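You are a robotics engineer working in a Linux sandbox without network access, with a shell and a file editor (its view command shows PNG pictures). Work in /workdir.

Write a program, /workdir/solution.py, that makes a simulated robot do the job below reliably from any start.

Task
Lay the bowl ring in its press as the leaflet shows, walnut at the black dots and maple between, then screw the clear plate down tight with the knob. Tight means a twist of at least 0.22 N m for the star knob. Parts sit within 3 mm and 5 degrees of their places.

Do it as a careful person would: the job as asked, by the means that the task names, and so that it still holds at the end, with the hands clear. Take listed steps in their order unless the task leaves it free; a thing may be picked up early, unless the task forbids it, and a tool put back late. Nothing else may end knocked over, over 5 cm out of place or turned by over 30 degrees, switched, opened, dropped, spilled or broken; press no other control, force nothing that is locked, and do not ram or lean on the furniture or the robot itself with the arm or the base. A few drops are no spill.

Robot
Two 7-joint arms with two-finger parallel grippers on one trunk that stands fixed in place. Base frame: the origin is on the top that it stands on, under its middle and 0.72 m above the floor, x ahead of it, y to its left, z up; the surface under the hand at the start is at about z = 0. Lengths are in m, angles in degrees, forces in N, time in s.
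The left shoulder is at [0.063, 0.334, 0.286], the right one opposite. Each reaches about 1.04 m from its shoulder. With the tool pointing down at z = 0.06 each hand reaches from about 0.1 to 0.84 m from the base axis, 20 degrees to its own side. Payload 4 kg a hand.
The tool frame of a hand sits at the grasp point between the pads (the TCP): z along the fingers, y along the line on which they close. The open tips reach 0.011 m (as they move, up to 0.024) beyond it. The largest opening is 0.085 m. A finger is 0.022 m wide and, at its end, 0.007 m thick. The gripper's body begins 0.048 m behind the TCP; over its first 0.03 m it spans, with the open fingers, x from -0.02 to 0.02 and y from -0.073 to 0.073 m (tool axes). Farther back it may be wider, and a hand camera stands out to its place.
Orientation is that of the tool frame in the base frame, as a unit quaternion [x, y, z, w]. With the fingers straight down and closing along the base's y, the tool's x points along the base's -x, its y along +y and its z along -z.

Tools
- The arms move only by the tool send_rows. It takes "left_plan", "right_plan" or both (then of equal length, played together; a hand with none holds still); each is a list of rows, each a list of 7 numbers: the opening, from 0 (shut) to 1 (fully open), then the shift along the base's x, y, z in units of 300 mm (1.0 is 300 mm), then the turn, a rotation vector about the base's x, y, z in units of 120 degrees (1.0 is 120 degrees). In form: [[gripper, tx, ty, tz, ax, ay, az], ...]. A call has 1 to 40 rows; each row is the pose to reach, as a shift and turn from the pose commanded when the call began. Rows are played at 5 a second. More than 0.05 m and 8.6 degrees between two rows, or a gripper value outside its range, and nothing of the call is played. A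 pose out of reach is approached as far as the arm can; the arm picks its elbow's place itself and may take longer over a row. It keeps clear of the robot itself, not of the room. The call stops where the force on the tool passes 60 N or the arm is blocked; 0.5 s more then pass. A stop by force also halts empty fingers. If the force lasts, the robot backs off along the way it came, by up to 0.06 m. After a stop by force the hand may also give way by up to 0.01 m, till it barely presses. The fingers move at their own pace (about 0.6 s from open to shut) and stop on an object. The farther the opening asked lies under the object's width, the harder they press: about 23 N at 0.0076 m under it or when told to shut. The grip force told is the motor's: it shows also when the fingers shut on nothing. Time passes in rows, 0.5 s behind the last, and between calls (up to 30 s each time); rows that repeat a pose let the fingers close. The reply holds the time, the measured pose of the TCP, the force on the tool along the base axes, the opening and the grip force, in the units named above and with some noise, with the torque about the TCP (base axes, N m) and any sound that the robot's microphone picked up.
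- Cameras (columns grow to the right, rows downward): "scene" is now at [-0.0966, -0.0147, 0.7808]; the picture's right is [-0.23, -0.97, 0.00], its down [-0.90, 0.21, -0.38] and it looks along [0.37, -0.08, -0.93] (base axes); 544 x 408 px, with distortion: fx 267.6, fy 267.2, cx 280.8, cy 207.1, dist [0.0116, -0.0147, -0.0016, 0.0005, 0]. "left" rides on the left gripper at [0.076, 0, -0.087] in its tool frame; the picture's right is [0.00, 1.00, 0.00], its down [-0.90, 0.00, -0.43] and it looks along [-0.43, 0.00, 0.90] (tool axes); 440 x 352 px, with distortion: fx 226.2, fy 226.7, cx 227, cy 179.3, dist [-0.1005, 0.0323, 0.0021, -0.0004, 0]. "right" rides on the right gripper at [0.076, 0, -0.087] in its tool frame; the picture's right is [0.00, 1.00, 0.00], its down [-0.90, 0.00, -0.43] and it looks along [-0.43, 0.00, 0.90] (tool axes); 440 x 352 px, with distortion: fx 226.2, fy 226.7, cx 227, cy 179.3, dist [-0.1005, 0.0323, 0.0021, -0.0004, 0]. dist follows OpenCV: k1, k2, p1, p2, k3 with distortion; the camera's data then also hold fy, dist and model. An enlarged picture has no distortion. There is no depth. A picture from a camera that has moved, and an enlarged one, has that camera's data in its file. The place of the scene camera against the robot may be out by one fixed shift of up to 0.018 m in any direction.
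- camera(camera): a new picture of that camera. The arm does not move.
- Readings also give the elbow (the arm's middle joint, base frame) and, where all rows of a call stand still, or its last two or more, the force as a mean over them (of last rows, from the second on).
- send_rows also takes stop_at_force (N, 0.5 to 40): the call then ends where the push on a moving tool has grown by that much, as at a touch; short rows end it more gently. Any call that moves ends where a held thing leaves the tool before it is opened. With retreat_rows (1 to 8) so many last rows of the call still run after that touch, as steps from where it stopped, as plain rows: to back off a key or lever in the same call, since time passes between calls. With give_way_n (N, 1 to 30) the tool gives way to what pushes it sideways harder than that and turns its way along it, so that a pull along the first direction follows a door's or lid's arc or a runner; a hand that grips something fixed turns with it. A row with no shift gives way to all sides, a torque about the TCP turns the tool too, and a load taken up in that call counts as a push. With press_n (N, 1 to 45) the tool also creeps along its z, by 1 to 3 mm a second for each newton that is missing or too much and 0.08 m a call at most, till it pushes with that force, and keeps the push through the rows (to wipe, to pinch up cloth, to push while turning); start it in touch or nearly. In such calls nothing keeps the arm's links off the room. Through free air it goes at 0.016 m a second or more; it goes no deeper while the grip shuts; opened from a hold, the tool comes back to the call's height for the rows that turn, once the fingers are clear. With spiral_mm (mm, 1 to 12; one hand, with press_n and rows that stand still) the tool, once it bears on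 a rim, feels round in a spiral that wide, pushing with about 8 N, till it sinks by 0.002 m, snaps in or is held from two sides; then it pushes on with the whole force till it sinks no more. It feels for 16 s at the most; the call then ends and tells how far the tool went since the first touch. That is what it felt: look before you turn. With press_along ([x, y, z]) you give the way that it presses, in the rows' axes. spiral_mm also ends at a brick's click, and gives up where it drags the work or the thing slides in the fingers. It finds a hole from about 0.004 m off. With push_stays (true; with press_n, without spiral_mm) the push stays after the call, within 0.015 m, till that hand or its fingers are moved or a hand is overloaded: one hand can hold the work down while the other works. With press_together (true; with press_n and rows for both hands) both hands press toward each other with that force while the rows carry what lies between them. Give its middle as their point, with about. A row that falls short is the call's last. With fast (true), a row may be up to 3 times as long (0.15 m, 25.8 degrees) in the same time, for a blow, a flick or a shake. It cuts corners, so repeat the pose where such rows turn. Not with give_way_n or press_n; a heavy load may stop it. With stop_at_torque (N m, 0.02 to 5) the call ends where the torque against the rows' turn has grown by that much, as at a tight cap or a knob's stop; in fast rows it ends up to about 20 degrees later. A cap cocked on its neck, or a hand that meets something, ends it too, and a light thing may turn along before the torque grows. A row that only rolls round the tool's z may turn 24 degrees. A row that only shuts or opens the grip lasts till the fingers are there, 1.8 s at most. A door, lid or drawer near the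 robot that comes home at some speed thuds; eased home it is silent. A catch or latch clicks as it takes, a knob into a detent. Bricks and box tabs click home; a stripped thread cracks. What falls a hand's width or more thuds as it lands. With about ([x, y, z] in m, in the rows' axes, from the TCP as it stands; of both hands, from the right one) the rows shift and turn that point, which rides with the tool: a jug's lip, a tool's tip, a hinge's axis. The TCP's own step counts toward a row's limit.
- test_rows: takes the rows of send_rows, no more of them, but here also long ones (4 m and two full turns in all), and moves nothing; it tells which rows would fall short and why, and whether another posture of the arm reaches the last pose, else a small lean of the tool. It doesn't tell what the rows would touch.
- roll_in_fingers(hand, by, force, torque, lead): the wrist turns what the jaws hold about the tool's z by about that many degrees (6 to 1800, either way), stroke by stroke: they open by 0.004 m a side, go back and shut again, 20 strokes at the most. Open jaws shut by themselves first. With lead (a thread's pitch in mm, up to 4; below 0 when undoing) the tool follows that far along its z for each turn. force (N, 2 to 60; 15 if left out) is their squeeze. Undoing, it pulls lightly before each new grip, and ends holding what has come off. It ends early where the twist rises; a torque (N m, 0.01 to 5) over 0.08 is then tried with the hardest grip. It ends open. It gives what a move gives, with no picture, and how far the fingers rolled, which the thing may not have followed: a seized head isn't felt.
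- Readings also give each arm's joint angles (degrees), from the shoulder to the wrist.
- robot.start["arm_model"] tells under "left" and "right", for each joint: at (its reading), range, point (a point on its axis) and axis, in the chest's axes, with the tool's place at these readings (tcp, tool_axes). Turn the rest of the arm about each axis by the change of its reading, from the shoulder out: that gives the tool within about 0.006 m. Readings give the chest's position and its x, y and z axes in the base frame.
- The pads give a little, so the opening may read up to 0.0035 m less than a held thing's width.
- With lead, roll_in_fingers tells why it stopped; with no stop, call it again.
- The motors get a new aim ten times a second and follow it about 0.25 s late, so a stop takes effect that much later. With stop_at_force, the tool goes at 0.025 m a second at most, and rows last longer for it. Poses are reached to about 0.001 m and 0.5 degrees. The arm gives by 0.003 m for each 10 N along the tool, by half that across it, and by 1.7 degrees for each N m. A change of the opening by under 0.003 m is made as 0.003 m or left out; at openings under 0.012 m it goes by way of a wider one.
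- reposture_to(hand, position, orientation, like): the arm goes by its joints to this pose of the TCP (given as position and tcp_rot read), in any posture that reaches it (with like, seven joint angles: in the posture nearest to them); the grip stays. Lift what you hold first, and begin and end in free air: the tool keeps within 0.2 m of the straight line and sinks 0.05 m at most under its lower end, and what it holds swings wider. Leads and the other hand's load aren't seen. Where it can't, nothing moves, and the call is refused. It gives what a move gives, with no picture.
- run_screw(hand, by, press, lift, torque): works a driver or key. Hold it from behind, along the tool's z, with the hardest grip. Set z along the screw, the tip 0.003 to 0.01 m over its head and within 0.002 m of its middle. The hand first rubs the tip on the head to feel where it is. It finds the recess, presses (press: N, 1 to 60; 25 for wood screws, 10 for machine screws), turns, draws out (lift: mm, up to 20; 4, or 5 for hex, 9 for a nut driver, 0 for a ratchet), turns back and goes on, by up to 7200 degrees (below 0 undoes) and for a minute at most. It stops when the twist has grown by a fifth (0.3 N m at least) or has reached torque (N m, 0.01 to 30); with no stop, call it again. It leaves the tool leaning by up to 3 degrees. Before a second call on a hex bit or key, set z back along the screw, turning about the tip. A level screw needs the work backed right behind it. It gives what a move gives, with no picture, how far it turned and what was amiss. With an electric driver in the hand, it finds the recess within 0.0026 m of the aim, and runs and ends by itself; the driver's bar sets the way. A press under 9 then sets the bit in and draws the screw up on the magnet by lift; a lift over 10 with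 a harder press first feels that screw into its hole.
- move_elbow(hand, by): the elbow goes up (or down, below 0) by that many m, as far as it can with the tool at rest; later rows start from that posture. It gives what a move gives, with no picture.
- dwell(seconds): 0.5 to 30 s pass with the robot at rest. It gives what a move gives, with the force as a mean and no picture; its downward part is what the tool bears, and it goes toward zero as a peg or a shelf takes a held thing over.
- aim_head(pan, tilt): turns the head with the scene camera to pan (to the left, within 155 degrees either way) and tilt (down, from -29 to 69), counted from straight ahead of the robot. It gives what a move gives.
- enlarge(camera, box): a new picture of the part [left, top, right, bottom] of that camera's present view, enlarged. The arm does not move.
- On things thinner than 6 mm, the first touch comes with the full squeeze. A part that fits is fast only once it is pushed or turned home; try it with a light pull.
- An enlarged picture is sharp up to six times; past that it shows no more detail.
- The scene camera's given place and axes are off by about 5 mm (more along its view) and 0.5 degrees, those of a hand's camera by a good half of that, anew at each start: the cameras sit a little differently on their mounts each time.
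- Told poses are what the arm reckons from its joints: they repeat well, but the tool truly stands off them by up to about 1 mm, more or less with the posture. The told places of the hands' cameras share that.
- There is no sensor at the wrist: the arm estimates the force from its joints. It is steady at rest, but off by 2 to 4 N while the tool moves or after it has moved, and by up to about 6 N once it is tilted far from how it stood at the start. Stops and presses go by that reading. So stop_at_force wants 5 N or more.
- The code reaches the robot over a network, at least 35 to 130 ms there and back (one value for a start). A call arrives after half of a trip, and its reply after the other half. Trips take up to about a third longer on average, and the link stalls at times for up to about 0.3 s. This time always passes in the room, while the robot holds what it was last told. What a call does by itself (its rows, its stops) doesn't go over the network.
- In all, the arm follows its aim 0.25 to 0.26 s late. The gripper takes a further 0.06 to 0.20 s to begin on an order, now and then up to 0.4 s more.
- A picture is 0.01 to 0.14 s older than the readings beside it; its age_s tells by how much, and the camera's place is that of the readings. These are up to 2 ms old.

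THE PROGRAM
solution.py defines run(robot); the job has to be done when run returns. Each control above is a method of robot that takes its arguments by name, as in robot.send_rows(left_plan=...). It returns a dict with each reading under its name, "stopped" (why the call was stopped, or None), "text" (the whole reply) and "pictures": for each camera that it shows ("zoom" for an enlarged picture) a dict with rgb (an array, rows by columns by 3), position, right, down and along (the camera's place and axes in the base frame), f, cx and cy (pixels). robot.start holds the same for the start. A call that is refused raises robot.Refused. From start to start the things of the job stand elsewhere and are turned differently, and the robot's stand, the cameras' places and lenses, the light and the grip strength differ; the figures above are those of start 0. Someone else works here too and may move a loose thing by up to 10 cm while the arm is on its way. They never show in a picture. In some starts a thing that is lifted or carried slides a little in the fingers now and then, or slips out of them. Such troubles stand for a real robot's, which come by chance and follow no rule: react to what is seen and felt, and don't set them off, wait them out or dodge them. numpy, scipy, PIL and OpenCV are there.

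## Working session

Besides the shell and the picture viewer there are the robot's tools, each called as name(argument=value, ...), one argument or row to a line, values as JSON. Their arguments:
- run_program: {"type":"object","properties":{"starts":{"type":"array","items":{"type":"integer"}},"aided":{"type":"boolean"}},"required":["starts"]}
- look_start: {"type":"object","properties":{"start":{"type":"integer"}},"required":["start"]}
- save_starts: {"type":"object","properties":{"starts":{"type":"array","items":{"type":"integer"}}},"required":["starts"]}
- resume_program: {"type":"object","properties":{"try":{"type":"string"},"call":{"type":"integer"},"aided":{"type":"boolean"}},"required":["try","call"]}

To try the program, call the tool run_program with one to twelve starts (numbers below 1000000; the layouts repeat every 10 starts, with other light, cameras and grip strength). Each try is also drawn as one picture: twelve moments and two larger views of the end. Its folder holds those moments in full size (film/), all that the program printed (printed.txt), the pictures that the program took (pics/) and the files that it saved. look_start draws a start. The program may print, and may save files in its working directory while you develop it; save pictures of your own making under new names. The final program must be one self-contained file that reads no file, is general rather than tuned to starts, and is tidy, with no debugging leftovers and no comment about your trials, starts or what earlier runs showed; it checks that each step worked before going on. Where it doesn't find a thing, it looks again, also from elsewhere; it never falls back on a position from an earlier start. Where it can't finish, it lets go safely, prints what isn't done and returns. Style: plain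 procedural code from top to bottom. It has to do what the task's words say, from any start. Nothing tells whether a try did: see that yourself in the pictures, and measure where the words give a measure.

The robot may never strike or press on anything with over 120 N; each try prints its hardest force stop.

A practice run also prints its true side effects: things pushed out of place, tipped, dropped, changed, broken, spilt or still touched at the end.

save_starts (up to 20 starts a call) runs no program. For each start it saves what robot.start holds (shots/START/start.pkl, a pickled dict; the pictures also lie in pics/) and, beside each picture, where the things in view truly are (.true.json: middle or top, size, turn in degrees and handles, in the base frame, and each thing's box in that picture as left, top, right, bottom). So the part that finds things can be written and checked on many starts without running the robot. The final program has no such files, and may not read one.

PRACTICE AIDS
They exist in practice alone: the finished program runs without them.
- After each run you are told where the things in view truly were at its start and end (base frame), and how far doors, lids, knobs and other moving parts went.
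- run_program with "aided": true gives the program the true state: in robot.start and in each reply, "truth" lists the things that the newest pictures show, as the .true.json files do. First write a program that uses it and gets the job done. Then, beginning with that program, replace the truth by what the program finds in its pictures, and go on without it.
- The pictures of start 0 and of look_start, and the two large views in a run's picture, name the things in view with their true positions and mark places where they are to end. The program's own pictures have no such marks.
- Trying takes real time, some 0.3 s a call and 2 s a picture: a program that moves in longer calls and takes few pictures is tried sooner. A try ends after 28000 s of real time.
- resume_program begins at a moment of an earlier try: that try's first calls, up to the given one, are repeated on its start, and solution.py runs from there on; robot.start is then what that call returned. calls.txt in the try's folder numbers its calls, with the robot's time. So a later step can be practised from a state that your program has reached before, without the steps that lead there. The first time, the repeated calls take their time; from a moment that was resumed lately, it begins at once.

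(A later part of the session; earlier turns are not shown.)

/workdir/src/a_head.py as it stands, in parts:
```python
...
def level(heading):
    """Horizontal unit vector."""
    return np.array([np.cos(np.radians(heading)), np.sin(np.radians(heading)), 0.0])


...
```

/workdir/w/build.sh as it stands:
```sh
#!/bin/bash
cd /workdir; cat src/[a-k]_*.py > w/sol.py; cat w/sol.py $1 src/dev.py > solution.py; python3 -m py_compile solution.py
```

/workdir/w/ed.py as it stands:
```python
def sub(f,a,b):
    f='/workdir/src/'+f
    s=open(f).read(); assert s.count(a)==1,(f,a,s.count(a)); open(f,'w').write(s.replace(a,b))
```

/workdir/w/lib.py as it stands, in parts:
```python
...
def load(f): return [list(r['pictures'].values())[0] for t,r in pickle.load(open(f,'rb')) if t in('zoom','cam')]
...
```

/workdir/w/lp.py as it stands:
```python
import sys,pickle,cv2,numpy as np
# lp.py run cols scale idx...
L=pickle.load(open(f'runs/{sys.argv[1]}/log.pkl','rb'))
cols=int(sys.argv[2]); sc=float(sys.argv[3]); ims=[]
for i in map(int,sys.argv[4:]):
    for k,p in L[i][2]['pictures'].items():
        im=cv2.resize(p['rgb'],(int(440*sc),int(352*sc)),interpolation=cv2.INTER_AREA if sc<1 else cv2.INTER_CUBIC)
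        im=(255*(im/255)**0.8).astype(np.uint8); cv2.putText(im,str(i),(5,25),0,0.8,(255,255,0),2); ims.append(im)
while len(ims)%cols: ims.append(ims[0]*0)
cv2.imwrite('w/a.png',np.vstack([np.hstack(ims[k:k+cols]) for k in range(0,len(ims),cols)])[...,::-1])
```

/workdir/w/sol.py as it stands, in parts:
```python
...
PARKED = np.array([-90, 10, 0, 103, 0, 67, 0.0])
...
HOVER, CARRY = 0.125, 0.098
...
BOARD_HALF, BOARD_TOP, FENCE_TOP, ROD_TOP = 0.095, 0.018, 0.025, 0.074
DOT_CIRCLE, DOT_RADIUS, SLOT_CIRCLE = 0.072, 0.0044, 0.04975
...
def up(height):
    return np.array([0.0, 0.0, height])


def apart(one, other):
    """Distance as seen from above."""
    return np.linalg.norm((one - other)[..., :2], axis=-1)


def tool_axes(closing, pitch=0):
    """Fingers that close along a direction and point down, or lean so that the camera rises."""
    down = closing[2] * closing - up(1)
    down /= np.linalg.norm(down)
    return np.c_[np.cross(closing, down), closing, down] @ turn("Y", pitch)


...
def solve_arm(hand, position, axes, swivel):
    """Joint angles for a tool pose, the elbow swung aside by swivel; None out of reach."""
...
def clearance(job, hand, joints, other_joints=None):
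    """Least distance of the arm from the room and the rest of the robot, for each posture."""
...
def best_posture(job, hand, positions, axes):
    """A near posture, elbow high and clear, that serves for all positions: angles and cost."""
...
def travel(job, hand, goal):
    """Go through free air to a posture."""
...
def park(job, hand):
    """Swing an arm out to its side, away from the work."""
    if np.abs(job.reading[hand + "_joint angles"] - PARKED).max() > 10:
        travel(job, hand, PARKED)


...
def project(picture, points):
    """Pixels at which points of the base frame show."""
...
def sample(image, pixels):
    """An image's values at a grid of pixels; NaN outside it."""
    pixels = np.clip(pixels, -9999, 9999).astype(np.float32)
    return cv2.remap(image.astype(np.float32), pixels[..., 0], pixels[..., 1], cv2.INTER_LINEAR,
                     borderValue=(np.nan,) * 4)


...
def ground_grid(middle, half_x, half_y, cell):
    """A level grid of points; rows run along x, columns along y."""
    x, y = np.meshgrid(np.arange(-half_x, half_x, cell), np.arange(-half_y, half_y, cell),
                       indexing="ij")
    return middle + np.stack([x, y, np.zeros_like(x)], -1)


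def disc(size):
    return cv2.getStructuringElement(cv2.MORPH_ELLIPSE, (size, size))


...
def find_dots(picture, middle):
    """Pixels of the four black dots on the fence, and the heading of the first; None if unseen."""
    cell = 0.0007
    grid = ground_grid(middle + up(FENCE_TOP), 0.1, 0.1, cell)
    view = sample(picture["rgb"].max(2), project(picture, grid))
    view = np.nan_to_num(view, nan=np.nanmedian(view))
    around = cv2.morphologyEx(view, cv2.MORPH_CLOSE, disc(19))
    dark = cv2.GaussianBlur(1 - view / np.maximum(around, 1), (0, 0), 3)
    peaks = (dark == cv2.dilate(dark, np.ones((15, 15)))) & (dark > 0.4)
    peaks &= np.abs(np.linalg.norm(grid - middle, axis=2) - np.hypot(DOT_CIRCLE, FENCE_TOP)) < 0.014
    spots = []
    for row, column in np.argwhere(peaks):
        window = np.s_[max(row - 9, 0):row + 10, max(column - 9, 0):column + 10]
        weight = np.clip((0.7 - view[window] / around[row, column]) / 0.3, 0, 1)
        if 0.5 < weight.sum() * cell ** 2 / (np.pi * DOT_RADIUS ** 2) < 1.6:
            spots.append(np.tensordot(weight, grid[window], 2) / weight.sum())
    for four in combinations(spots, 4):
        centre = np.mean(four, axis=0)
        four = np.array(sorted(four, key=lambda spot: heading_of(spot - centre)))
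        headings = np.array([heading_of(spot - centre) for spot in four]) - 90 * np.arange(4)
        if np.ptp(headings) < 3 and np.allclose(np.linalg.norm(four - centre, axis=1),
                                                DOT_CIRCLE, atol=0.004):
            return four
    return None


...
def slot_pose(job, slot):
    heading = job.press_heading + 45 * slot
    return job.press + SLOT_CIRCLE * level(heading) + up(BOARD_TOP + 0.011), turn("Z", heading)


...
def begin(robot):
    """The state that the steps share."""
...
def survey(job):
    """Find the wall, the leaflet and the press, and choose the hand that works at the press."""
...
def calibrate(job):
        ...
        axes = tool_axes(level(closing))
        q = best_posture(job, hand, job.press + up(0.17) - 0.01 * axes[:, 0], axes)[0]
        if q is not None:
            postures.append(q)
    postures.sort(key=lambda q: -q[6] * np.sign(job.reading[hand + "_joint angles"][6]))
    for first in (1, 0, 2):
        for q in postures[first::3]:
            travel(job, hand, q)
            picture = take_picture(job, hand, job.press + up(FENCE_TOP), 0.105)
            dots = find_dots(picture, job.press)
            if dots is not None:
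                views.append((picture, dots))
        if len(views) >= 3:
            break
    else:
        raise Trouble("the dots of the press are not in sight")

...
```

```bash
cd /workdir; cat > w/pr.sh <<'EOF'
#!/bin/bash
# summary of a run's printout
grep -vE '^   #|^   (fence|first|look scene)' runs/$1/printed.txt | sed -E 's/np.float64//g; s/array//g; s/, \[\(.*$//' | cut -c1-170
EOF
chmod +x w/pr.sh; w/pr.sh 025_start2 | grep -v 'look left\|look right' | tail -90; grep -n -B14 -A12 -m1 'knob at' runs/025_start2/printed.txt | cut -c1-260
```

```text
   depth 0.007
grasp maple right 0 [ 0.71 -0.71 -0.  ] 0.028 False 0.0 5.3
   set aside at [ 0.35  -0.04   0.011] [0. 0. 1.]
grasp maple left 0 [-1.    0.09  0.  ] 0.028 True 0.0 1.4
   depth 0.0039
   depth 0.0039
Mishap: the maple did not go into its place.
   set aside at [ 0.35  -0.04   0.011] [0. 0. 1.]
   slot 0 [0.041 0.041] [ 0.85  0.44 -0.4 ]
   slot 1 [0.021 0.02 ] [0.72 0.26 0.06]
   slot 2 [0.041 0.04 ] [ 0.71  0.39 -0.32]
   slot 3 [0.02  0.019] [0.73 0.27 0.09]
   slot 4 [0.04 0.04] [ 0.62  0.35 -0.14]
   slot 5 [0.019 0.02 ] [0.69 0.26 0.22]
   slot 6 [0.04 0.04] [ 0.73  0.4  -0.21]
   slot 7 [0.019 0.021] [0.72 0.26 0.12]
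stray maple [ 0.202 -0.116  0.052] [-0.61 -0.8   0.  ] -18.5
grasp maple left 0 [-0.57 -0.82 -0.  ] 0.028 True 0.0 0.7
   depth 0.0068
grasp maple left 0 [ 0.66 -0.75  0.  ] 0.028 True 0.0 1.4
   depth 0.007
grasp maple left 0 [-0.97  0.24 -0.  ] 0.028 True 0.0 0.8
   depth 0.0069
grasp maple right 0 [-0.44  0.9  -0.  ] 0.028 False 0.0 5.2
   set aside at [ 0.13  -0.06   0.011] [0. 0. 1.]
grasp maple left 0 [-0.57 -0.82 -0.  ] 0.028 True 0.0 1.5
Mishap: the maple did not come along.
   slot 0 [0.04 0.04] [ 0.84  0.44 -0.39]
   slot 1 [0.04 0.04] [0.64 0.24 0.49]
   slot 2 [0.039 0.039] [ 0.69  0.38 -0.31]
   slot 3 [0.041 0.04 ] [0.59 0.23 0.63]
   slot 4 [0.041 0.041] [ 0.61  0.35 -0.13]
   slot 5 [0.04 0.04] [0.58 0.23 0.69]
   slot 6 [0.04 0.04] [ 0.71  0.39 -0.2 ]
   slot 7 [0.02  0.021] [0.72 0.26 0.1 ]
stray maple [ 0.215 -0.106  0.044] [ 0.27 -0.96  0.  ] -18.5
grasp maple left 0 [-0.63 -0.78 -0.  ] 0.028 True 0.0 1.3
   depth 0.0071
   slot 0 [0.04 0.04] [ 0.84  0.44 -0.41]
   slot 1 [0.041 0.041] [0.64 0.24 0.48]
   slot 2 [0.041 0.04 ] [ 0.69  0.38 -0.32]
   slot 3 [0.041 0.041] [0.59 0.23 0.62]
   slot 4 [0.041 0.041] [ 0.61  0.35 -0.14]
   slot 5 [0.041 0.041] [0.58 0.23 0.68]
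   slot 6 [0.041 0.041] [ 0.72  0.4  -0.22]
   slot 7 [0.041 0.041] [0.64 0.24 0.57]
grasp plate right 0 [ 0.56 -0.83 -0.  ] 0.036 False 0.0 5.5
   set aside at [0.23  0.08  0.019] [0. 0. 1.]
grasp plate left 0 [-1.   -0.04  0.  ] 0.036 True 0.0 0.5
   plate at -0.0006
   gap plate [ 0.0003 -0.0002 -0.0018] -0.2 0.61
grasp knob left 26 [-0.78  0.62  0.  ] 0.043 False 0.0 6.8
   set aside at [ 0.11  -0.2    0.017] [-0. -0.  1.]
grasp knob left 0 [ 0.89  0.45 -0.  ] 0.043 True 0.0 0.1
   knob at 0.0014
Mishap: the knob did not take the thread.
   set aside at [ 0.11  -0.18   0.017] [0. 0. 1.]
Mishap: stopped (left hand): the held thing left the tool; the commanded pose is now the measured one.
stray knob [ 0.258 -0.2    0.091] [ 0.28  0.2  -0.94] 8.6
grasp knob left 0 [ 0.43 -0.9  -0.06] 0.043 False 0.0 4.7
   set aside at [ 0.11  -0.18   0.017] [ 0. -0.  1.]
Mishap: stopped (left hand): the held thing left the tool; the commanded pose is now the measured one.
stray knob [ 0.258 -0.199  0.089] [-0.03  0.14  0.99] 7.9
grasp knob left 0 [-0.97 -0.26  0.  ] 0.043 False 0.0 4.6
   set aside at [ 0.11  -0.16   0.018] [0.07 0.27 0.96]
Mishap: stopped (left hand): the held thing left the tool; the commanded pose is now the measured one.
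stray knob [ 0.252 -0.197  0.088] [-0.94  0.29  0.16] 1.3
grasp knob left 0 [ 0.29  0.96 -0.04] 0.043 False 0.0 4.4
   set aside at [ 0.11  -0.22   0.019] [-0.44 -0.1   0.89]
Mishap: stopped (left hand): the arm was blocked; the commanded pose is now the measured one.
   set aside at [ 0.11  -0.18   0.019] [-0.44 -0.1   0.89]
Mishap: stopped (left hand): the held thing left the tool; the commanded pose is now the measured one.
stray knob [ 0.258 -0.2    0.092] [-0.37  0.04  0.93] 6.5
grasp knob left 0 [-0.15 -0.99 -0.01] 0.043 False 0.0 4.6
   set aside at [ 0.11  -0.18   0.017] [0. 0. 1.]
Mishap: stopped (left hand): the held thing left the tool; the commanded pose is now the measured one.
stray knob [ 0.252 -0.2    0.099] [-0.95 -0.03  0.31] 1.8
grasp knob left 0 [-0.01  1.    0.05] 0.043 False 0.0 4.6
   set aside at [ 0.11  -0.12   0.018] [0.27 0.02 0.96]
Mishap: stopped (left hand): the held thing left the tool; the commanded pose is now the measured one.
stray knob [ 0.258 -0.199  0.092] [ 0.39  0.   -0.92] 4.8
grasp knob left 0 [ 0.04 -1.    0.01] 0.043 False 0.0 4.8
   set aside at [ 0.11  -0.16   0.016] [ 0. -0.  1.]
Mishap: stopped (left hand): the held thing left the tool; the commanded pose is now the measured one.
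stray knob [ 0.258 -0.199  0.089] [-0.02  0.16  0.99] 10.1
grasp knob left 0 [-0.96 -0.29  0.02] 0.043 False 0.0 4.7
   set aside at [ 0.11  -0.18   0.017] [0. 0. 1.]
Mishap: stopped (left hand): the held thing left the tool; the commanded pose is now the measured one.
Giving up: the knob is not tight.
real 1053
470-   #341 send_ 695.2s l [0.1172, -0.1989, 0.0304] [1.0, -0.4, 0.7] 0.0547 0.1 [66, 51, -5, 87, -29, 48, 119]
471-   #342 send_ 697.0s l [0.1623, -0.1887, 0.1254] [0.5, -0.9, -1.2] 0.0547 0.0 [62, 43, -3, 82, -26, 62, 117]
472-grasp knob left 0 [ 0.89  0.45 -0.  ] 0.043 True 0.0 0.1
473-   #343 send_ 698.2s l [0.162, -0.1886, 0.1252] [0.5, -0.7, -1.2] 0.0547 0.1 [62, 43, -3, 82, -26, 62, 117]
474-   #344 repos 701.0s l [0.1098, -0.1999, 0.125] [-0.2, -0.7, 0.7] 0.0547 0.1 [82, 40, -4, 83, 3, 56, 155]
475-   #345 enlarge 
476-   look left knob [ 0.112 -0.202] ('knob', array([ 0.1103, -0.2   ,  0.0165]), np.float64(-48.2), array([0., 0., 1.]), np.float64(0.79), [('knob', 0.31), ('knob', 0.72), ('knob', 0.69), ('knob', 0.74)])
477-   #346 send_ 703.5s l [0.11, -0.1998, 0.0583] [0.1, -1.8, 0.1] 0.0547 0.0 [82, 45, -3, 86, 3, 47, 155]
478-   #347 send_ 705.1s l [0.1101, -0.1998, 0.0324] [0.2, -1.0, 2.7] 0.0547 0.0 [82, 48, -4, 87, 4, 44, 155]
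479-   #348 send_ 706.5s l [0.1101, -0.2002, 0.0327] [0.1, -1.0, 3.0] 0.0416 27.8 [82, 48, -4, 87, 4, 44, 155]
480-   #349 send_ 708.0s l [0.1102, -0.1997, 0.13] [-0.7, -1.2, 0.1] 0.0416 28.1 [81, 39, -4, 83, 3, 57, 156]
481-   #350 repos 719.5s l [0.2227, -0.1349, 0.2586] [1.0, -1.6, -0.4] 0.0416 27.7 [65, 27, -8, 79, 3, 72, -52]
482-   #351 repos 724.6s l [0.2592, -0.2, 0.1303] [-0.5, -0.1, 2.0] 0.0416 27.0 [69, 43, 1, 75, 0, 61, -138]
483-   #352 send_ 726.5s l [0.2604, -0.1994, 0.1079] [-1.1, 1.2, 2.3] 0.0416 27.9 [70, 45, 1, 76, 0, 58, -139] stopped in row 2 (left hand): the force on the tool changed by as much as was asked; the commanded pose now lies on the row's line, as far along as t
484:   knob at 0.0014
485-   #353 send_ 734.2s l [0.2598, -0.1999, 0.1067] [-1.0, 2.2, 5.1] 0.0416 27.4 [42, 59, -59, 75, 50, 73, 107]
486-   #354 send_ 735.2s l [0.2599, -0.1999, 0.1067] [0.2, -4.0, -11.6] 0.0416 28.1 [42, 59, -59, 75, 50, 73, 107]
487-Mishap: the knob did not take the thread.
488-   #355 send_ 736.0s l [0.2599, -0.1999, 0.1068] [1.8, -10.8, -31.6] 0.0416 27.9 [42, 59, -59, 74, 50, 73, 107]
489-   #356 camera 
490-   set aside at [ 0.11  -0.18   0.017] [0. 0. 1.]
491-   #357 repos 738.0s l [0.2518, -0.1925, 0.1442] [-1.1, -3.1, 3.0] 0.0129 0.1 [46, 51, -48, 73, 38, 72, 119] stopped (left hand): the held thing left the tool; the commanded pose is now the measured one
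492-Mishap: stopped (left hand): the held thing left the tool; the commanded pose is now the measured one.
493-   #358 send_ 739.4s l [0.2518, -0.1905, 0.1404] [-1.3, -2.3, 0.1] 0.0248 0.0 [46, 52, -48, 73, 38, 72, 119]
494-   #359 send_ 741.3s l [0.2518, -0.1905, 0.1403] [-1.3, -2.3, 0.1] 0.0851 0.0 [46, 52, -48, 73, 38, 72, 119]
495-   #360 repos 744.2s l [0.2771, -0.2099, 0.1851] [-0.8, -1.0, -0.2] 0.0851 0.1 [68, 42, 0, 66, 0, 71, 141]
496-   #361 enlarge 
```

```bash
cd /workdir; w/pr.sh 025_start3 | head -70; python3 w/lp.py 025_start8 3 1.1 0 2 4 6 
```

```text
calibrated 4 [0.16112, 0.20046, -0.14999, 7e-05, -0.00322, 0.00332, -0.00307, -0.00068, -0.00025] 0.86
grasp walnut right 26 [ 0.3   0.95 -0.  ] 0.028 False 4.0 11.4
   look right maple [0.093 0.322] None
   look right maple [0.162 0.411] None
   look right walnut [0.174 0.319] ('walnut', ([0.1744, 0.3203, 0.011 ]), (-197.3), ([0., 0., 1.]), (0.8), [])
   set aside at [ 0.31  -0.08   0.011] [ 0. -0.  1.]
grasp walnut right 0 [ 0.78  0.63 -0.  ] 0.028 True 0.0 1.9
   look right walnut [0.178 0.036] ('walnut', ([0.1784, 0.0371, 0.011 ]), (-230.3), ([0., 0., 1.]), (0.71)
   depth 0.0072
grasp walnut right 0 [-0.94 -0.33 -0.  ] 0.028 True 0.0 0.9
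   look right walnut [0.285 0.319] ('walnut', ([0.2839, 0.3179, 0.011 ]), (-70.9), ([0., 0., 1.]), (0.71)
   depth 0.0072
grasp walnut right 0 [-0.84 -0.54  0.  ] 0.028 True 0.0 1.1
   look right walnut [ 0.228 -0.11 ] None
   look right walnut [ 0.309 -0.078] ('walnut', ([ 0.3101, -0.078 ,  0.011 ]), (-237.5), ([0., 0., 1.]), (0.71)
   depth 0.0071
grasp walnut right 0 [-0.91  0.41  0.  ] 0.028 True 0.0 1.1
   look right walnut [ 0.228 -0.111] ('walnut', ([ 0.229 , -0.1125,  0.011 ]), (65.6), ([0., 0., 1.]), (0.72)
   depth 0.0069
grasp maple right 0 [ 0.93 -0.38 -0.  ] 0.028 True 0.0 1.3
   look right maple [0.295 0.112] ('maple', ([0.2951, 0.1114, 0.011 ]), (67.1), ([0., 0., 1.]), (0.77)
   depth 0.0027
   depth 0.0072
grasp maple right 0 [0.41 0.91 0.  ] 0.028 False 0.0 7.9
   look right maple [-0.031  0.259] ('maple', ([-0.0322,  0.2583,  0.011 ]), (-25.0), ([0., 0., 1.]), (0.77)
   look right knob [-0.036  0.136] None
   set aside at [ 0.31  -0.08   0.011] [0. 0. 1.]
grasp maple right 0 [0.31 0.95 0.  ] 0.028 False 0.0 4.2
   look right maple [0.278 0.009] ('maple', ([0.2771, 0.0077, 0.011 ]), (-18.0), ([0., 0., 1.]), (0.76)
   set aside at [0.25  0.    0.011] [0. 0. 1.]
grasp maple right 0 [0.31 0.95 0.  ] 0.028 False 0.0 4.1
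   look right maple [0.252 0.001] ('maple', ([0.2508, 0.0004, 0.011 ]), (-17.8), ([0., 0., 1.]), (0.75)
   set aside at [0.23  0.02  0.011] [0. 0. 1.]
grasp maple right 0 [0.85 0.53 0.  ] 0.028 False 0.0 4.2
   look right maple [0.232 0.022] ('maple', ([0.2306, 0.0216, 0.011 ]), (-57.6), ([0., 0., 1.]), (0.77)
   set aside at [0.19  0.    0.011] [0. 0. 1.]
Mishap: no good grip on the maple was found.
grasp maple right 0 [0.84 0.54 0.  ] 0.028 False 0.0 4.2
   look right maple [0.192 0.001] ('maple', ([0.1904, 0.0007, 0.011 ]), (-57.8), ([0., 0., 1.]), (0.76)
   set aside at [0.15  0.04  0.011] [0. 0. 1.]
grasp maple right 0 [0.31 0.95 0.  ] 0.028 False 0.0 4.4
   look right maple [0.152 0.041] ('maple', ([0.1512, 0.0398, 0.011 ]), (-18.0), ([0., 0., 1.]), (0.76), [])
   set aside at [0.17  0.04  0.011] [0. 0. 1.]
grasp maple right 0 [0.31 0.95 0.  ] 0.028 False 0.0 4.2
   look right maple [0.171 0.042] ('maple', ([0.1702, 0.0407, 0.011 ]), (-18.0), ([0., 0., 1.]), (0.76), [])
   set aside at [ 0.15  -0.04   0.011] [0. 0. 1.]
grasp maple right 0 [0.85 0.53 0.  ] 0.028 False 0.0 4.4
   look right maple [ 0.151 -0.038] ('maple', ([ 0.1499, -0.0384,  0.011 ]), (-58.0), ([0., 0., 1.]), (0.76)
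   set aside at [ 0.17  -0.04   0.011] [0. 0. 1.]
Mishap: no good grip on the maple was found.
grasp maple right 0 [ 0.99 -0.14  0.  ] 0.028 False 0.0 4.1
   look right maple [ 0.173 -0.04 ] ('maple', ([ 0.171 , -0.0394,  0.011 ]), (-97.6), ([0., 0., 1.]), (0.77)
   set aside at [0.19  0.04  0.011] [-0.  0.  1.]
grasp maple right 0 [ 0.99 -0.13 -0.  ] 0.028 False 0.0 4.3
   look right maple [0.193 0.04 ] ('maple', ([0.1907, 0.0395, 0.011 ]), (-97.6), ([0., 0., 1.]), (0.78)
   look right maple [ 0.298 -0.065] None
   set aside at [0.15  0.02  0.011] [-0.  0.  1.]
grasp maple right 0 [ 0.67 -0.74 -0.  ] 0.028 False 0.0 4.2
   look right maple [0.152 0.02 ] ('maple', ([0.151 , 0.0211, 0.011 ]), (-137.5), ([0., 0., 1.]), (0.75)
   set aside at [0.27  0.02  0.011] [0. 0. 1.]
grasp maple right 0 [ 0.04 -1.    0.  ] 0.028 False 0.0 4.1
   look right maple [0.27  0.019] ('maple', ([0.2699, 0.0203, 0.011 ]), (-177.5), ([0., 0., 1.]), (0.76)
   look right maple [ 0.31  -0.065] None
   set aside at [0.23  0.02  0.011] [0. 0. 1.]
Mishap: no good grip on the maple was found.
grasp maple right 0 [ 0.68 -0.74  0.  ] 0.028 False 0.0 4.1
   look right maple [0.231 0.02 ] ('maple', ([0.2303, 0.0203, 0.011 ]), (-137.5), ([0., 0., 1.]), (0.75)
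   set aside at [0.19  0.04  0.011] [0. 0. 1.]
grasp maple right 0 [ 0.68 -0.74  0.  ] 0.028 False 0.0 4.5
   look right maple [0.191 0.039] ('maple', ([0.1898, 0.0396, 0.011 ]), (-137.5), ([0., 0., 1.]), (0.77)
```

View /workdir/w/a.png

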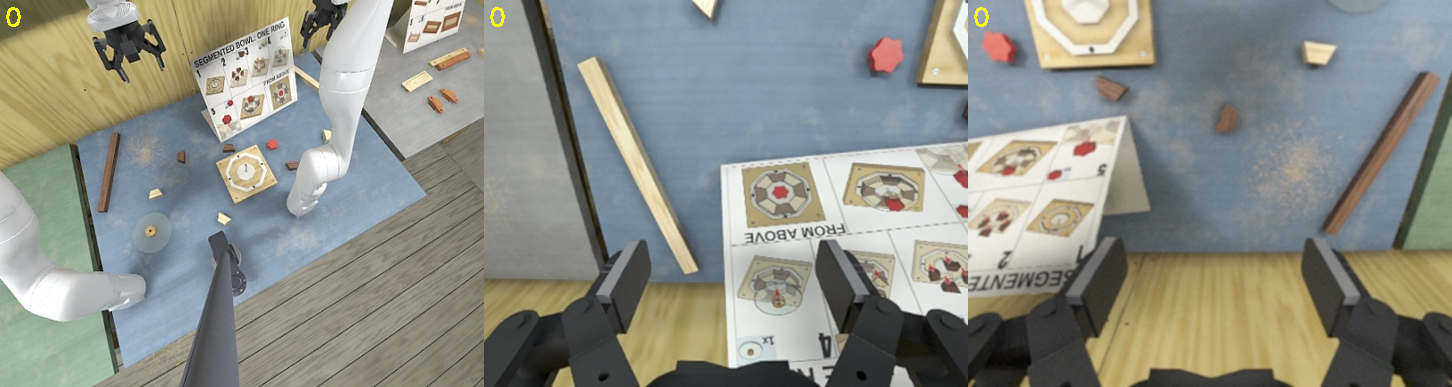

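```bash
cd /workdir; head -12 runs/025_start8/printed.txt | cut -c1-150; grep -n -B3 -A3 'Mishap' runs/025_start2/printed.txt | head -60 | cut -c1-220
```

```text
   #1 repos 7.8s r [0.0597, -0.6929, 0.2681] [0.8, 0.8, -2.4] 0.0853 0.2 [-86, 10, 3, 102, 0, 67, 0]
   #2 repos 10.1s l [0.2719, -0.1892, 0.1697] [-0.7, -1.4, -0.3] 0.0853 0.1 [66, 40, -1, 72, 1, 66, 141]
   #3 enlarge 
   #4 repos 15.3s l [0.2685, -0.1753, 0.1697] [-0.3, -1.6, 0.9] 0.0853 0.1 [68, 38, 2, 76, -1, 64, 53]
   #5 enlarge 
   #6 repos 20.8s l [0.2553, -0.1793, 0.1696] [-0.7, -2.0, -1.0] 0.0853 0.0 [69, 38, 0, 77, 0, 64, -38]
   #7 enlarge 
   #8 repos 26.2s l [0.259, -0.1922, 0.1696] [0.6, -1.0, -0.7] 0.0853 0.1 [69, 40, 0, 73, 0, 65, -128]
   #9 enlarge 
   #10 repos 41.7s l [0.2685, -0.1925, 0.1701] [-2.0, -1.1, -0.8] 0.0853 0.0 [57, 42, -20, 72, 14, 67, 161]
   #11 enlarge 
   #12 repos 46.5s l [0.2727, -0.1789, 0.1698] [-1.0, -1.3, -0.4] 0.0853 0.0 [66, 39, 0, 75, 0, 65, 82]
191-   depth 0.0039
192-   #139 send_ 281.9s l [0.296, -0.1658, 0.0551] [0.7, -0.3, 9.1] 0.0281 27.9 [61, 47, -5, 83, 5, 48, 156]
193-   depth 0.0039
194:Mishap: the maple did not go into its place.
195-   #140 send_ 283.5s l [0.2948, -0.1649, 0.1335] [0.3, -2.1, 0.8] 0.0281 27.6 [60, 41, -7, 79, 5, 59, 156]
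196-   #141 camera 
197-   set aside at [ 0.35  -0.04   0.011] [0. 0. 1.]
--
329-   #238 send_ 480.8s l [0.132, -0.0613, 0.0595] [0.1, 0.9, 1.5] 0.0407 0.1 [78, 33, -1, 114, 1, 31, -46]
330-   #239 send_ 482.4s l [0.1321, -0.0622, 0.034] [-0.2, -0.3, 2.5] 0.0407 0.0 [78, 37, -1, 115, 1, 27, -46]
331-   #240 send_ 484.0s l [0.1321, -0.0621, 0.0339] [-0.2, -0.3, 2.5] 0.0129 0.1 [78, 37, -1, 115, 1, 27, -46]
332:Mishap: the maple did not come along.
333-   #241 send_ 485.6s l [0.1321, -0.0621, 0.034] [-0.2, -0.3, 2.5] 0.0248 0.0 [78, 37, -1, 115, 1, 27, -46]
334-   #242 send_ 487.1s l [0.132, -0.0618, 0.1261] [-1.1, -0.8, 0.4] 0.0248 0.0 [77, 25, -2, 111, 1, 42, -46]
335-   #243 send_ 488.9s l [0.1319, -0.0617, 0.1247] [-0.6, -1.1, 0.4] 0.0851 0.1 [77, 26, -2, 111, 1, 42, -46]
--
484-   knob at 0.0014
485-   #353 send_ 734.2s l [0.2598, -0.1999, 0.1067] [-1.0, 2.2, 5.1] 0.0416 27.4 [42, 59, -59, 75, 50, 73, 107]
486-   #354 send_ 735.2s l [0.2599, -0.1999, 0.1067] [0.2, -4.0, -11.6] 0.0416 28.1 [42, 59, -59, 75, 50, 73, 107]
487:Mishap: the knob did not take the thread.
488-   #355 send_ 736.0s l [0.2599, -0.1999, 0.1068] [1.8, -10.8, -31.6] 0.0416 27.9 [42, 59, -59, 74, 50, 73, 107]
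489-   #356 camera 
490-   set aside at [ 0.11  -0.18   0.017] [0. 0. 1.]
491-   #357 repos 738.0s l [0.2518, -0.1925, 0.1442] [-1.1, -3.1, 3.0] 0.0129 0.1 [46, 51, -48, 73, 38, 72, 119] stopped (left hand): the held thing left the tool; the commanded pose is now the measured one
492:Mishap: stopped (left hand): the held thing left the tool; the commanded pose is now the measured one.
493-   #358 send_ 739.4s l [0.2518, -0.1905, 0.1404] [-1.3, -2.3, 0.1] 0.0248 0.0 [46, 52, -48, 73, 38, 72, 119]
494-   #359 send_ 741.3s l [0.2518, -0.1905, 0.1403] [-1.3, -2.3, 0.1] 0.0851 0.0 [46, 52, -48, 73, 38, 72, 119]
495-   #360 repos 744.2s l [0.2771, -0.2099, 0.1851] [-0.8, -1.0, -0.2] 0.0851 0.1 [68, 42, 0, 66, 0, 71, 141]
--
515-   #378 camera 
516-   set aside at [ 0.11  -0.18   0.017] [ 0. -0.  1.]
517-   #379 repos 781.8s l [0.1998, -0.1967, 0.1259] [-1.2, -2.0, 1.2] 0.0129 0.1 [69, 43, 0, 78, -10, 61, -88] stopped (left hand): the held thing left the tool; the commanded pose is now the measured one
518:Mishap: stopped (left hand): the held thing left the tool; the commanded pose is now the measured one.
519-   #380 send_ 783.2s l [0.2007, -0.1972, 0.1256] [-1.3, -1.5, 2.1] 0.0248 0.1 [70, 42, 0, 78, -10, 61, -88]
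520-   #381 send_ 785.0s l [0.2007, -0.1972, 0.1255] [-1.2, -1.5, 2.0] 0.0851 0.0 [70, 42, 0, 78, -10, 61, -88]
521-   #382 repos 789.3s l [0.2598, -0.2203, 0.1851] [1.0, -0.7, -0.2] 0.0851 0.1 [70, 43, 1, 65, -1, 71, -159]
--
541-   #400 camera 
542-   set aside at [ 0.11  -0.16   0.018] [0.07 0.27 0.96]
543-   #401 repos 828.2s l [0.205, -0.1953, 0.1325] [-1.0, -0.5, 0.5] 0.0124 0.1 [73, 38, -1, 84, 1, 53, 0] stopped (left hand): the held thing left the tool; the commanded pose is now the measured one
544:Mishap: stopped (left hand): the held thing left the tool; the commanded pose is now the measured one.
545-   #402 send_ 829.5s l [0.2074, -0.1948, 0.1328] [-0.3, -1.3, 1.1] 0.0248 0.1 [73, 38, -1, 84, 1, 53, 0]
546-   #403 send_ 831.3s l [0.2074, -0.1947, 0.1327] [-0.3, -1.3, 1.0] 0.0851 0.0 [73, 38, -1, 84, 1, 53, 0]
547-   #404 repos 840.1s l [0.2591, -0.2198, 0.1847] [1.4, -2.5, 1.7] 0.0851 0.1 [70, 42, 1, 65, 0, 71, -159]
--
567-   #422 camera 
568-   set aside at [ 0.11  -0.22   0.019] [-0.44 -0.1   0.89]
569-   #423 repos 875.0s l [0.2575, -0.2007, 0.1108] [3.5, -2.8, 1.0] 0.0432 28.0 [70, 50, 6, 64, -8, 73, 132] stops so far: 1 stopped (left hand): the arm was blocked; the commanded pose is now the measured one
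570:Mishap: stopped (left hand): the arm was blocked; the commanded pose is now the measured one.
571-   #424 send_ 875.7s l [0.2575, -0.2007, 0.111] [7.2, -12.9, -27.6] 0.0432 28.3 [70, 50, 5, 64, -8, 73, 132] stops so far: 1
572-   #425 camera 
573-   set aside at [ 0.11  -0.18   0.019] [-0.44 -0.1   0.89]
574-   #426 repos 878.6s l [0.2537, -0.1974, 0.1129] [17.1, -3.8, -25.8] 0.0421 27.8 [74, 45, 8, 74, -5, 62, 141] stops so far: 1
575-   #427 repos 879.9s l [0.2332, -0.1958, 0.1298] [0.4, -3.2, 1.1] 0.014 0.1 [73, 44, 7, 74, -9, 65, 141] stops so far: 1 stopped (left hand): the held thing left the tool; the commanded pose is now the measured one
576:Mishap: stopped (left hand): the held thing left the tool; the commanded pose is now the measured one.
577-   #428 send_ 881.3s l [0.2328, -0.1966, 0.1309] [0.1, -2.9, 1.5] 0.026 0.1 [73, 44, 7, 74, -9, 65, 140] stops so far: 1
578-   #429 send_ 883.0s l [0.2328, -0.1966, 0.1308] [0.0, -2.8, 1.5] 0.0851 0.0 [73, 44, 7, 74, -9, 65, 140] stops so far: 1
579-   #430 repos 884.3s l [0.2765, -0.21, 0.1848] [0.7, -2.2, 0.1] 0.0851 0.0 [67, 42, 0, 66, 0, 71, 141] stops so far: 1
--
599-   #448 camera 
```

```bash
cd /workdir; python3 w/lp.py 025_start8 3 1.1 3 5 7; cat > w/t18.py <<'EOF'
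import sys,pickle; sys.path.insert(0,'w')
from sol import *
L=pickle.load(open('runs/025_start8/log.pkl','rb'))
job=begin(SimpleNamespace(start=L[0][2])); survey(job); print(job.press)
middle=job.press
for i in (3,5,7):
    picture=L[i][2]['pictures']['zoom']
    cell = 0.0007
    grid = ground_grid(middle + up(FENCE_TOP), 0.1, 0.1, cell)
    view = sample(picture["rgb"].max(2), project(picture, grid))
    view = np.nan_to_num(view, nan=np.nanmedian(view))
    around = cv2.morphologyEx(view, cv2.MORPH_CLOSE, disc(19))
    dark = cv2.GaussianBlur(1 - view / np.maximum(around, 1), (0, 0), 3)
    peaks = (dark == cv2.dilate(dark, np.ones((15, 15)))) & (dark > 0.4)
    for r,c in np.argwhere(peaks): print(i,grid[r,c].round(3),dark[r,c].round(2),apart(grid[r,c],middle).round(3))
EOF
python3 w/t18.py
```

```text
[ 0.264 -0.184  0.   ]
3 [ 0.186 -0.201  0.025] 0.68 0.08
3 [ 0.259 -0.276  0.025] 0.67 0.092
3 [ 0.259 -0.129  0.025] 0.68 0.056
3 [ 0.273 -0.215  0.025] 0.42 0.033
3 [ 0.333 -0.203  0.025] 0.68 0.071
3 [ 0.364 -0.194  0.025] 0.44 0.1
5 [ 0.164 -0.22   0.025] 0.5 0.106
5 [ 0.164 -0.199  0.025] 0.49 0.101
5 [ 0.164 -0.168  0.025] 0.46 0.101
5 [ 0.164 -0.144  0.025] 0.42 0.108
5 [ 0.189 -0.201  0.025] 0.64 0.077
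5 [ 0.261 -0.274  0.025] 0.69 0.09
5 [ 0.263 -0.127  0.025] 0.66 0.057
5 [ 0.265 -0.198  0.025] 0.49 0.014
5 [ 0.27  -0.19   0.025] 0.48 0.008
5 [ 0.336 -0.201  0.025] 0.69 0.073
7 [ 0.164 -0.264  0.025] 0.42 0.128
7 [ 0.164 -0.237  0.025] 0.45 0.113
7 [ 0.164 -0.228  0.025] 0.46 0.109
7 [ 0.164 -0.207  0.025] 0.43 0.103
7 [ 0.164 -0.172  0.025] 0.4 0.101
7 [ 0.187 -0.198  0.025] 0.65 0.078
7 [ 0.252 -0.196  0.025] 0.42 0.017
7 [ 0.261 -0.271  0.025] 0.66 0.087
7 [ 0.261 -0.124  0.025] 0.63 0.06
7 [ 0.334 -0.199  0.025] 0.68 0.072
7 [ 0.358 -0.208  0.025] 0.61 0.097
```

View /workdir/w/a.png

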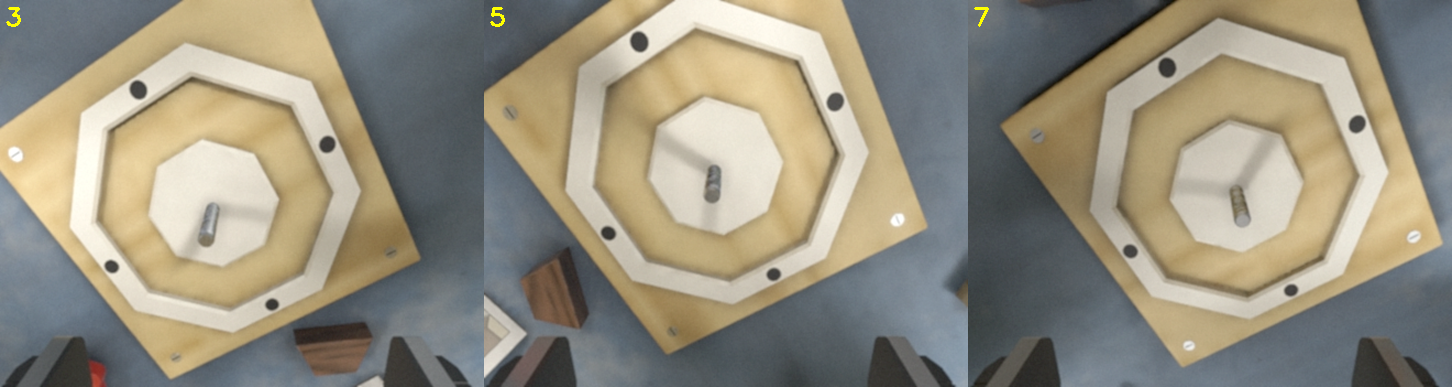

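```bash
cd /workdir; python3 - <<'EOF'
import sys; sys.path.insert(0,'w')
from ed import sub
sub('d_see.py','grid = ground_grid(middle + up(FENCE_TOP), 0.1, 0.1, cell)','grid = ground_grid(middle + up(FENCE_TOP), 0.12, 0.12, cell)')
sub('d_see.py','peaks &= np.abs(np.linalg.norm(grid - middle, axis=2) - np.hypot(DOT_CIRCLE, FENCE_TOP)) < 0.014','peaks &= np.abs(apart(grid, middle) - DOT_CIRCLE) < 0.04')
sub('d_see.py','"""Pixels of the four black dots on the fence, and the heading of the first; None if unseen."""','"""The places of the four black dots on the fence, in their order; None if unseen."""')
sub('f_survey.py','job.press + up(FENCE_TOP), 0.105)','job.press + up(FENCE_TOP), 0.12)')
EOF
w/build.sh src/x0.py; cat > w/t19.py <<'EOF'
import sys,pickle,json; sys.path.insert(0,'w')
from sol import *
L=pickle.load(open('runs/025_start8/log.pkl','rb'))
job=begin(SimpleNamespace(start=L[0][2])); survey(job)
for i in (3,5,7,9,11): print(find_dots(L[i][2]['pictures']['zoom'],job.press).mean(0))
for k in range(20):
    s=pickle.load(open(f'shots/{k}/start.pkl','rb')); job=begin(SimpleNamespace(start=s)); survey(job)
    true=np.array([round((job.press[0]-0.01)/0.05)*0.05+0.01,round(job.press[1]/0.05)*0.05,0]); sh=true-job.press
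    job.press=true; job.wall.middle=job.wall.middle+sh; job.leaflet.middle=job.leaflet.middle+sh; job.press_heading=0
    out=[]
    for slot in range(8):
        place,seated=slot_pose(job,slot); g=-1
        for sgn in (1,-1):
            for sw in (0,-12,12,-25,25,-40,40):
                qs=[solve_arm(job.main,place*[1,1,0]+up(z),tool_axes(sgn*seated[:,0]),sw) for z in (HOVER,0.052)]
                if all(q is not None for q in qs): g=max(g,clearance(job,job.main,np.array(qs),PARKED).min())
        out.append(round(g*1000))
    print(k,true[:2].round(2),(sh[:2]*1000).round(),out)
EOF
python3 w/t19.py; grep -n 'repos' runs/025_start3/printed.txt | sed -n 1,12p | cut -c1-150; grep -n -B12 -A4 'depth 0.0027' runs/025_start3/printed.txt | cut -c1-150
```

```text
[ 0.25934876 -0.20200655  0.025     ]
[ 0.2620677  -0.20070176  0.025     ]
[ 0.26089721 -0.19819753  0.025     ]
[ 0.25833462 -0.19962234  0.025     ]
[ 0.25863037 -0.20134013  0.025     ]
0 [ 0.21 -0.15] [ 6. -2.] [21, 21, 21, 21, 21, 21, 21, 21]
1 [0.31 0.15] [-10.  -2.] [21, 21, 21, 21, 21, 21, 21, 21]
2 [ 0.26 -0.2 ] [-0. -0.] [21, 21, 21, 21, 21, 21, 21, 21]
3 [0.16 0.2 ] [-0. -0.] [21, 21, 9, 0, 9, 21, 21, 21]
4 [0.21 0.15] [-2.  6.] [21, 21, 21, 21, 21, 21, 21, 21]
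5 [0.31 0.15] [-6. -6.] [21, 21, 21, 21, 21, 21, 21, 21]
6 [0.26 0.2 ] [-0. -0.] [21, 21, 21, 21, 21, 21, 21, 21]
7 [0.31 0.15] [-2. -2.] [21, 21, 21, 21, 21, 21, 21, 21]
8 [ 0.26 -0.2 ] [ -4. -16.] [21, 21, 21, 21, 21, 21, 21, 21]
9 [0.21 0.15] [2. 2.] [21, 21, 21, 21, 21, 21, 21, 21]
10 [ 0.21 -0.15] [-10.   2.] [21, 21, 21, 21, 21, 21, 21, 21]
11 [0.31 0.15] [-10.   2.] [21, 21, 21, 21, 21, 21, 21, 21]
12 [ 0.26 -0.2 ] [-8. -0.] [21, 21, 21, 21, 21, 21, 21, 21]
13 [0.16 0.2 ] [ 4. -0.] [21, 21, 9, 0, 9, 21, 21, 21]
14 [0.21 0.15] [-2.  2.] [21, 21, 21, 21, 21, 21, 21, 21]
15 [0.31 0.15] [ -6. -10.] [21, 21, 21, 21, 21, 21, 21, 21]
16 [0.26 0.2 ] [-0. -8.] [21, 21, 21, 21, 21, 21, 21, 21]
17 [0.31 0.15] [-6. -2.] [21, 21, 21, 21, 21, 21, 21, 21]
18 [ 0.26 -0.2 ] [16. -0.] [21, 21, 21, 21, 21, 21, 21, 21]
19 [0.21 0.15] [6. 6.] [21, 21, 21, 21, 21, 21, 21, 21]
1:   #1 repos 7.7s l [0.0601, 0.6923, 0.2675] [-0.1, 0.7, -1.6] 0.0852 0.1 [-86, 9, 4, 103, -1, 66, 1]
2:   #2 repos 9.8s r [0.1684, 0.2048, 0.1699] [0.2, 2.1, -0.5] 0.0852 0.1 [76, 38, -3, 76, 2, 64, 130]
4:   #4 repos 13.0s r [0.1649, 0.1365, 0.2792] [0.5, 1.7, -0.8] 0.0852 0.0 [76, 24, -1, 80, 0, 75, 86]
5:   #5 repos 16.1s r [0.1647, 0.1913, 0.1696] [-0.7, 2.1, -0.5] 0.0852 0.0 [79, 36, 0, 80, 0, 62, 41]
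7:   #7 repos 21.6s r [0.1516, 0.1948, 0.1701] [0.0, 1.5, -1.0] 0.0852 0.0 [79, 36, 0, 80, 0, 62, -50]
9:   #9 repos 23.6s r [0.2396, 0.1481, 0.1695] [0.3, 2.1, -0.9] 0.0852 0.1 [79, 34, 16, 85, -10, 61, -68]
10:   #10 repos 27.9s r [0.1553, 0.2085, 0.1701] [0.7, 0.9, -0.6] 0.0852 0.0 [80, 38, 1, 76, -1, 64, -139]
13:   #12 repos 32.2s r [0.2137, -0.282, 0.2263] [1.1, 1.6, -0.2] 0.0852 0.0 [45, -17, 19, 135, 6, 60, -75]
14:   #13 repos 37.5s r [0.1018, -0.6679, 0.2941] [-0.6, 2.0, -1.6] 0.0852 0.0 [-55, 5, 31, 103, -3, 71, -11]
15:   #14 repos 39.6s r [0.0599, -0.6927, 0.268] [1.5, 2.9, 0.7] 0.0852 0.0 [-88, 10, 2, 102, 0, 67, 0]
43:   #26 repos 53.5s r [0.2371, -0.3981, 0.1734] [0.0, 1.7, -1.1] 0.0413 0.1 [47, -12, 59, 140, 15, 46, 16]
44:   #27 repos 58.2s r [0.2977, 0.0389, 0.2352] [0.0, 1.0, -1.0] 0.0413 0.0 [66, 21, 13, 93, -5, 65, 91]
152-   #108 send_ 215.1s r [0.2947, 0.1112, 0.0596] [-0.2, 1.9, 0.5] 0.0408 0.1 [61, 42, 0, 93, 0, 44, 5]
153-   #109 send_ 216.8s r [0.2948, 0.1113, 0.0337] [0.1, 1.9, 0.5] 0.0408 0.0 [61, 45, 0, 94, 0, 40, 4]
154-   #110 send_ 218.4s r [0.2948, 0.1113, 0.0338] [0.1, 2.0, 0.4] 0.0281 37.9 [61, 45, 0, 94, 0, 40, 4]
155-   #111 send_ 220.0s r [0.2949, 0.1112, 0.1324] [0.9, 1.4, -0.5] 0.0281 37.6 [60, 35, -1, 90, 0, 54, 4]
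156-   #112 repos 227.1s r [0.1964, 0.2355, 0.1251] [1.1, 2.1, -0.1] 0.0281 37.3 [76, 45, 0, 71, 0, 62, -121]
157-   #113 send_ 228.4s r [0.2006, 0.2392, 0.0844] [0.3, 2.9, -0.9] 0.0281 38.0 [76, 49, 0, 72, 0, 58, -120]
158-   #114 send_ 230.6s r [0.1999, 0.2393, 0.0587] [0.3, 1.4, 0.0] 0.0281 38.0 [76, 51, 1, 73, -1, 55, -120] stopped in row 2 (right hand): the force
159-   fence 0.0587
160-   #115 send_ 231.4s r [0.1965, 0.2351, 0.0588] [1.3, 2.1, -0.5] 0.0281 38.2 [76, 50, 1, 74, -1, 54, -120]
161-   #116 send_ 232.7s r [0.1962, 0.235, 0.0559] [0.8, 1.9, 0.0] 0.0281 38.3 [76, 51, 1, 75, -1, 54, -120] stopped in row 1 (right hand): the force 
162-   first 0.0028
163-   #117 send_ 237.3s r [0.1962, 0.2351, 0.056] [-0.3, -2.6, 9.8] 0.0281 37.8 [77, 50, 1, 75, -1, 53, -120]
164:   depth 0.0027
165-   #118 send_ 241.9s r [0.1962, 0.2351, 0.0515] [-1.5, -1.1, 8.7] 0.0281 37.9 [77, 51, 1, 75, -1, 53, -120]
166-   depth 0.0072
167-   #119 send_ 242.8s r [0.1962, 0.2351, 0.0515] [-1.3, 1.6, 3.5] 0.0281 38.1 [77, 51, 1, 75, -1, 53, -120]
168-   #120 send_ 244.6s r [0.1962, 0.235, 0.0515] [0.0, 2.3, -0.1] 0.0336 0.1 [77, 51, 1, 75, -1, 53, -120]
```

```bash
cd /workdir; cat > src/x9.py <<'EOF'


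def run(robot):
    job = begin(robot); survey(job); job.press = np.array([0.16, 0.2, 0]); job.press_heading = 0
    hand = job.main
    park(job, 'left')
    for j1 in (-90, -35):
        q = PARKED.copy(); q[0] = j1
        if j1 != -90: travel(job, 'left', q)
        for sign in (1, -1):
            axes = tool_axes(sign * level(135))
            travel(job, hand, best_posture(job, hand, job.press + up(HOVER), axes)[0])
            for z in (0, -0.035, -0.073):
                rows = [[1, *((0.03 * level(135) + up(z / 2)) / 0.3), 0, 0, 0]] + [[1, *(((0.04 + 0.005 * k) * level(135) + up(z)) / 0.3), 0, 0, 0] for k in range(12)]
                print(j1, sign, z, robot._r.test_rows(right_plan=rows)['text'][:500])
EOF
w/build.sh src/x9.py
```

```text
(no output)
```

run_program(
  starts=[3],
  aided=true,
)

```text
start 3: the program ran to its end; ended at 46 s after 21 calls; force stops 0; side effects: none; picture: runs/026_start3/film.png
truly, at the start (base frame, m): walnut segment middle [0.283, 0.318, 0.011], turned -71.0 degrees; maple segment middle [0.277, 0.007, 0.011], turned -18.0 degrees; walnut segment middle [0.178, 0.036, 0.011], turned 130.0 degrees; walnut segment middle [0.173, 0.32, 0.011], turned 163.0 degrees; maple segment middle [0.294, 0.111, 0.011], turned 67.0 degrees; walnut segment middle [0.228, -0.112, 0.011], turned 66.0 degrees; maple segment middle [-0.033, 0.258, 0.011], turned -25.0 degrees; press plate middle [0.109, 0.56, 0.014], turned -72.0 degrees; star knob middle [-0.045, 0.123, 0.012], turned -134.0 degrees; long walnut strip middle [0.42, 0.7, 0.011], turned -22.0 degrees; bowl ring leaflet middle [0.467, 0.174, 0.133], turned -81.0 degrees
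truly, at the end (base frame, m): walnut segment middle [0.283, 0.318, 0.011], turned -71.0 degrees; maple segment middle [0.277, 0.007, 0.011], turned -18.0 degrees; walnut segment middle [0.178, 0.036, 0.011], turned 130.0 degrees; maple segment middle [0.16, 0.412, 0.011], turned 119.0 degrees; walnut segment middle [0.173, 0.32, 0.011], turned 163.0 degrees; maple segment middle [0.294, 0.111, 0.011], turned 67.0 degrees; walnut segment middle [0.228, -0.112, 0.011], turned 66.0 degrees; maple segment middle [-0.033, 0.258, 0.011], turned -25.0 degrees; press plate middle [0.109, 0.56, 0.014], turned -72.0 degrees; star knob middle [-0.045, 0.123, 0.012], turned -134.0 degrees; bowl ring leaflet middle [0.467, 0.174, 0.133], turned -81.0 degrees; long walnut strip middle [0.42, 0.7, 0.011], turned -22.0 degrees
0.1996, 0.1251] [-0.2, 1.4, 0.2] 0.0852 0.0 [78, 40, 0, 82, 0, 57, -34]
-90 -1 0 right hand would fall short: row 2, 3, 4, 5, 6, 7, 8, 9, 10, 11, 12, 13 (row 2: the arm would meet the robot's body; short by 0.006 m and 0.0 degrees; no clear posture reaches the last pose from here)
-90 -1 -0.035 right hand would fall short: row 2, 3, 4, 5, 6, 7, 8, 9, 10, 11, 12, 13 (row 2: the arm would meet the robot's body; short by 0.011 m and 0.0 degrees; no clear posture reaches the last pose from here)
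-90 -1 -0.073 right hand would fall short: row 2, 3, 4, 5, 6, 7, 8, 9, 10, 11, 12, 13 (row 2: the arm would meet the robot's body; short by 0.02 m and 0.0 degrees; no clear posture reaches the last pose from here)
   #5 repos 24.4s l [0.3577, 0.5375, 0.268] [-1.0, 1.6, -0.3] 0.0852 0.0 [-35, 10, -1, 102, 0, 67, 0]
   #6 repos 30.8s r [0.225, 0.1757, 0.2536] [0.7, 1.6, -1.2] 0.0852 0.0 [75, 32, 7, 72, -3, 75, 73]
   #7 repos 35.1s r [0.1598, 0.1999, 0.1253] [0.4, 1.4, 0.9] 0.0852 0.0 [76, 41, -4, 81, 3, 57, 143]
-35 1 0 right hand would fall short: row 2, 3, 4, 5, 6, 7, 8, 9, 10, 11, 12, 13 (row 2: the arm would meet the robot's body; short by 0.006 m and 0.0 degrees; no clear posture reaches the last pose from here)
-35 1 -0.035 right hand would fall short: row 2, 3, 4, 5, 6, 7, 8, 9, 10, 11, 12, 13 (row 2: the arm would meet the robot's body; short by 0.011 m and 0.0 degrees; no clear posture reaches the last pose from here)
-35 1 -0.073 right hand would fall short: row 2, 3, 4, 5, 6, 7, 8, 9, 10, 11, 12, 13 (row 2: the arm would meet the robot's body; short by 0.021 m and 0.0 degrees; no clear posture reaches the last pose from here)
   #8 repos 38.2s r [0.2451, 0.1399, 0.1699] [-0.3, 1.9, -0.4] 0.0852 0.1 [76, 33, 13, 86, -8, 60, 105]
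   #9 repos 46.0s r [0.1601, 0.2, 0.1248] [1.2, 2.0, -1.7] 0.0852 0.1 [79, 40, 0, 81, 0, 57, -34]
-35 -1 0 right hand would fall short: row 2, 3, 4, 5, 6, 7, 8, 9, 10, 11, 12, 13 (row 2: the arm would meet the robot's body; short by 0.006 m and 0.0 degrees; no clear posture reaches the last pose from here)
-35 -1 -0.035 right hand would fall short: row 2, 3, 4, 5, 6, 7, 8, 9, 10, 11, 12, 13 (row 2: the arm would meet the robot's body; short by 0.011 m and 0.0 degrees; no clear posture reaches the last pose from here)
-35 -1 -0.073 right hand would fall short: row 2, 3, 4, 5, 6, 7, 8, 9, 10, 11, 12, 13 (row 2: the arm would meet the robot's body; short by 0.02 m and 0.0 degrees; no clear posture reaches the last pose from here)
real 33
```

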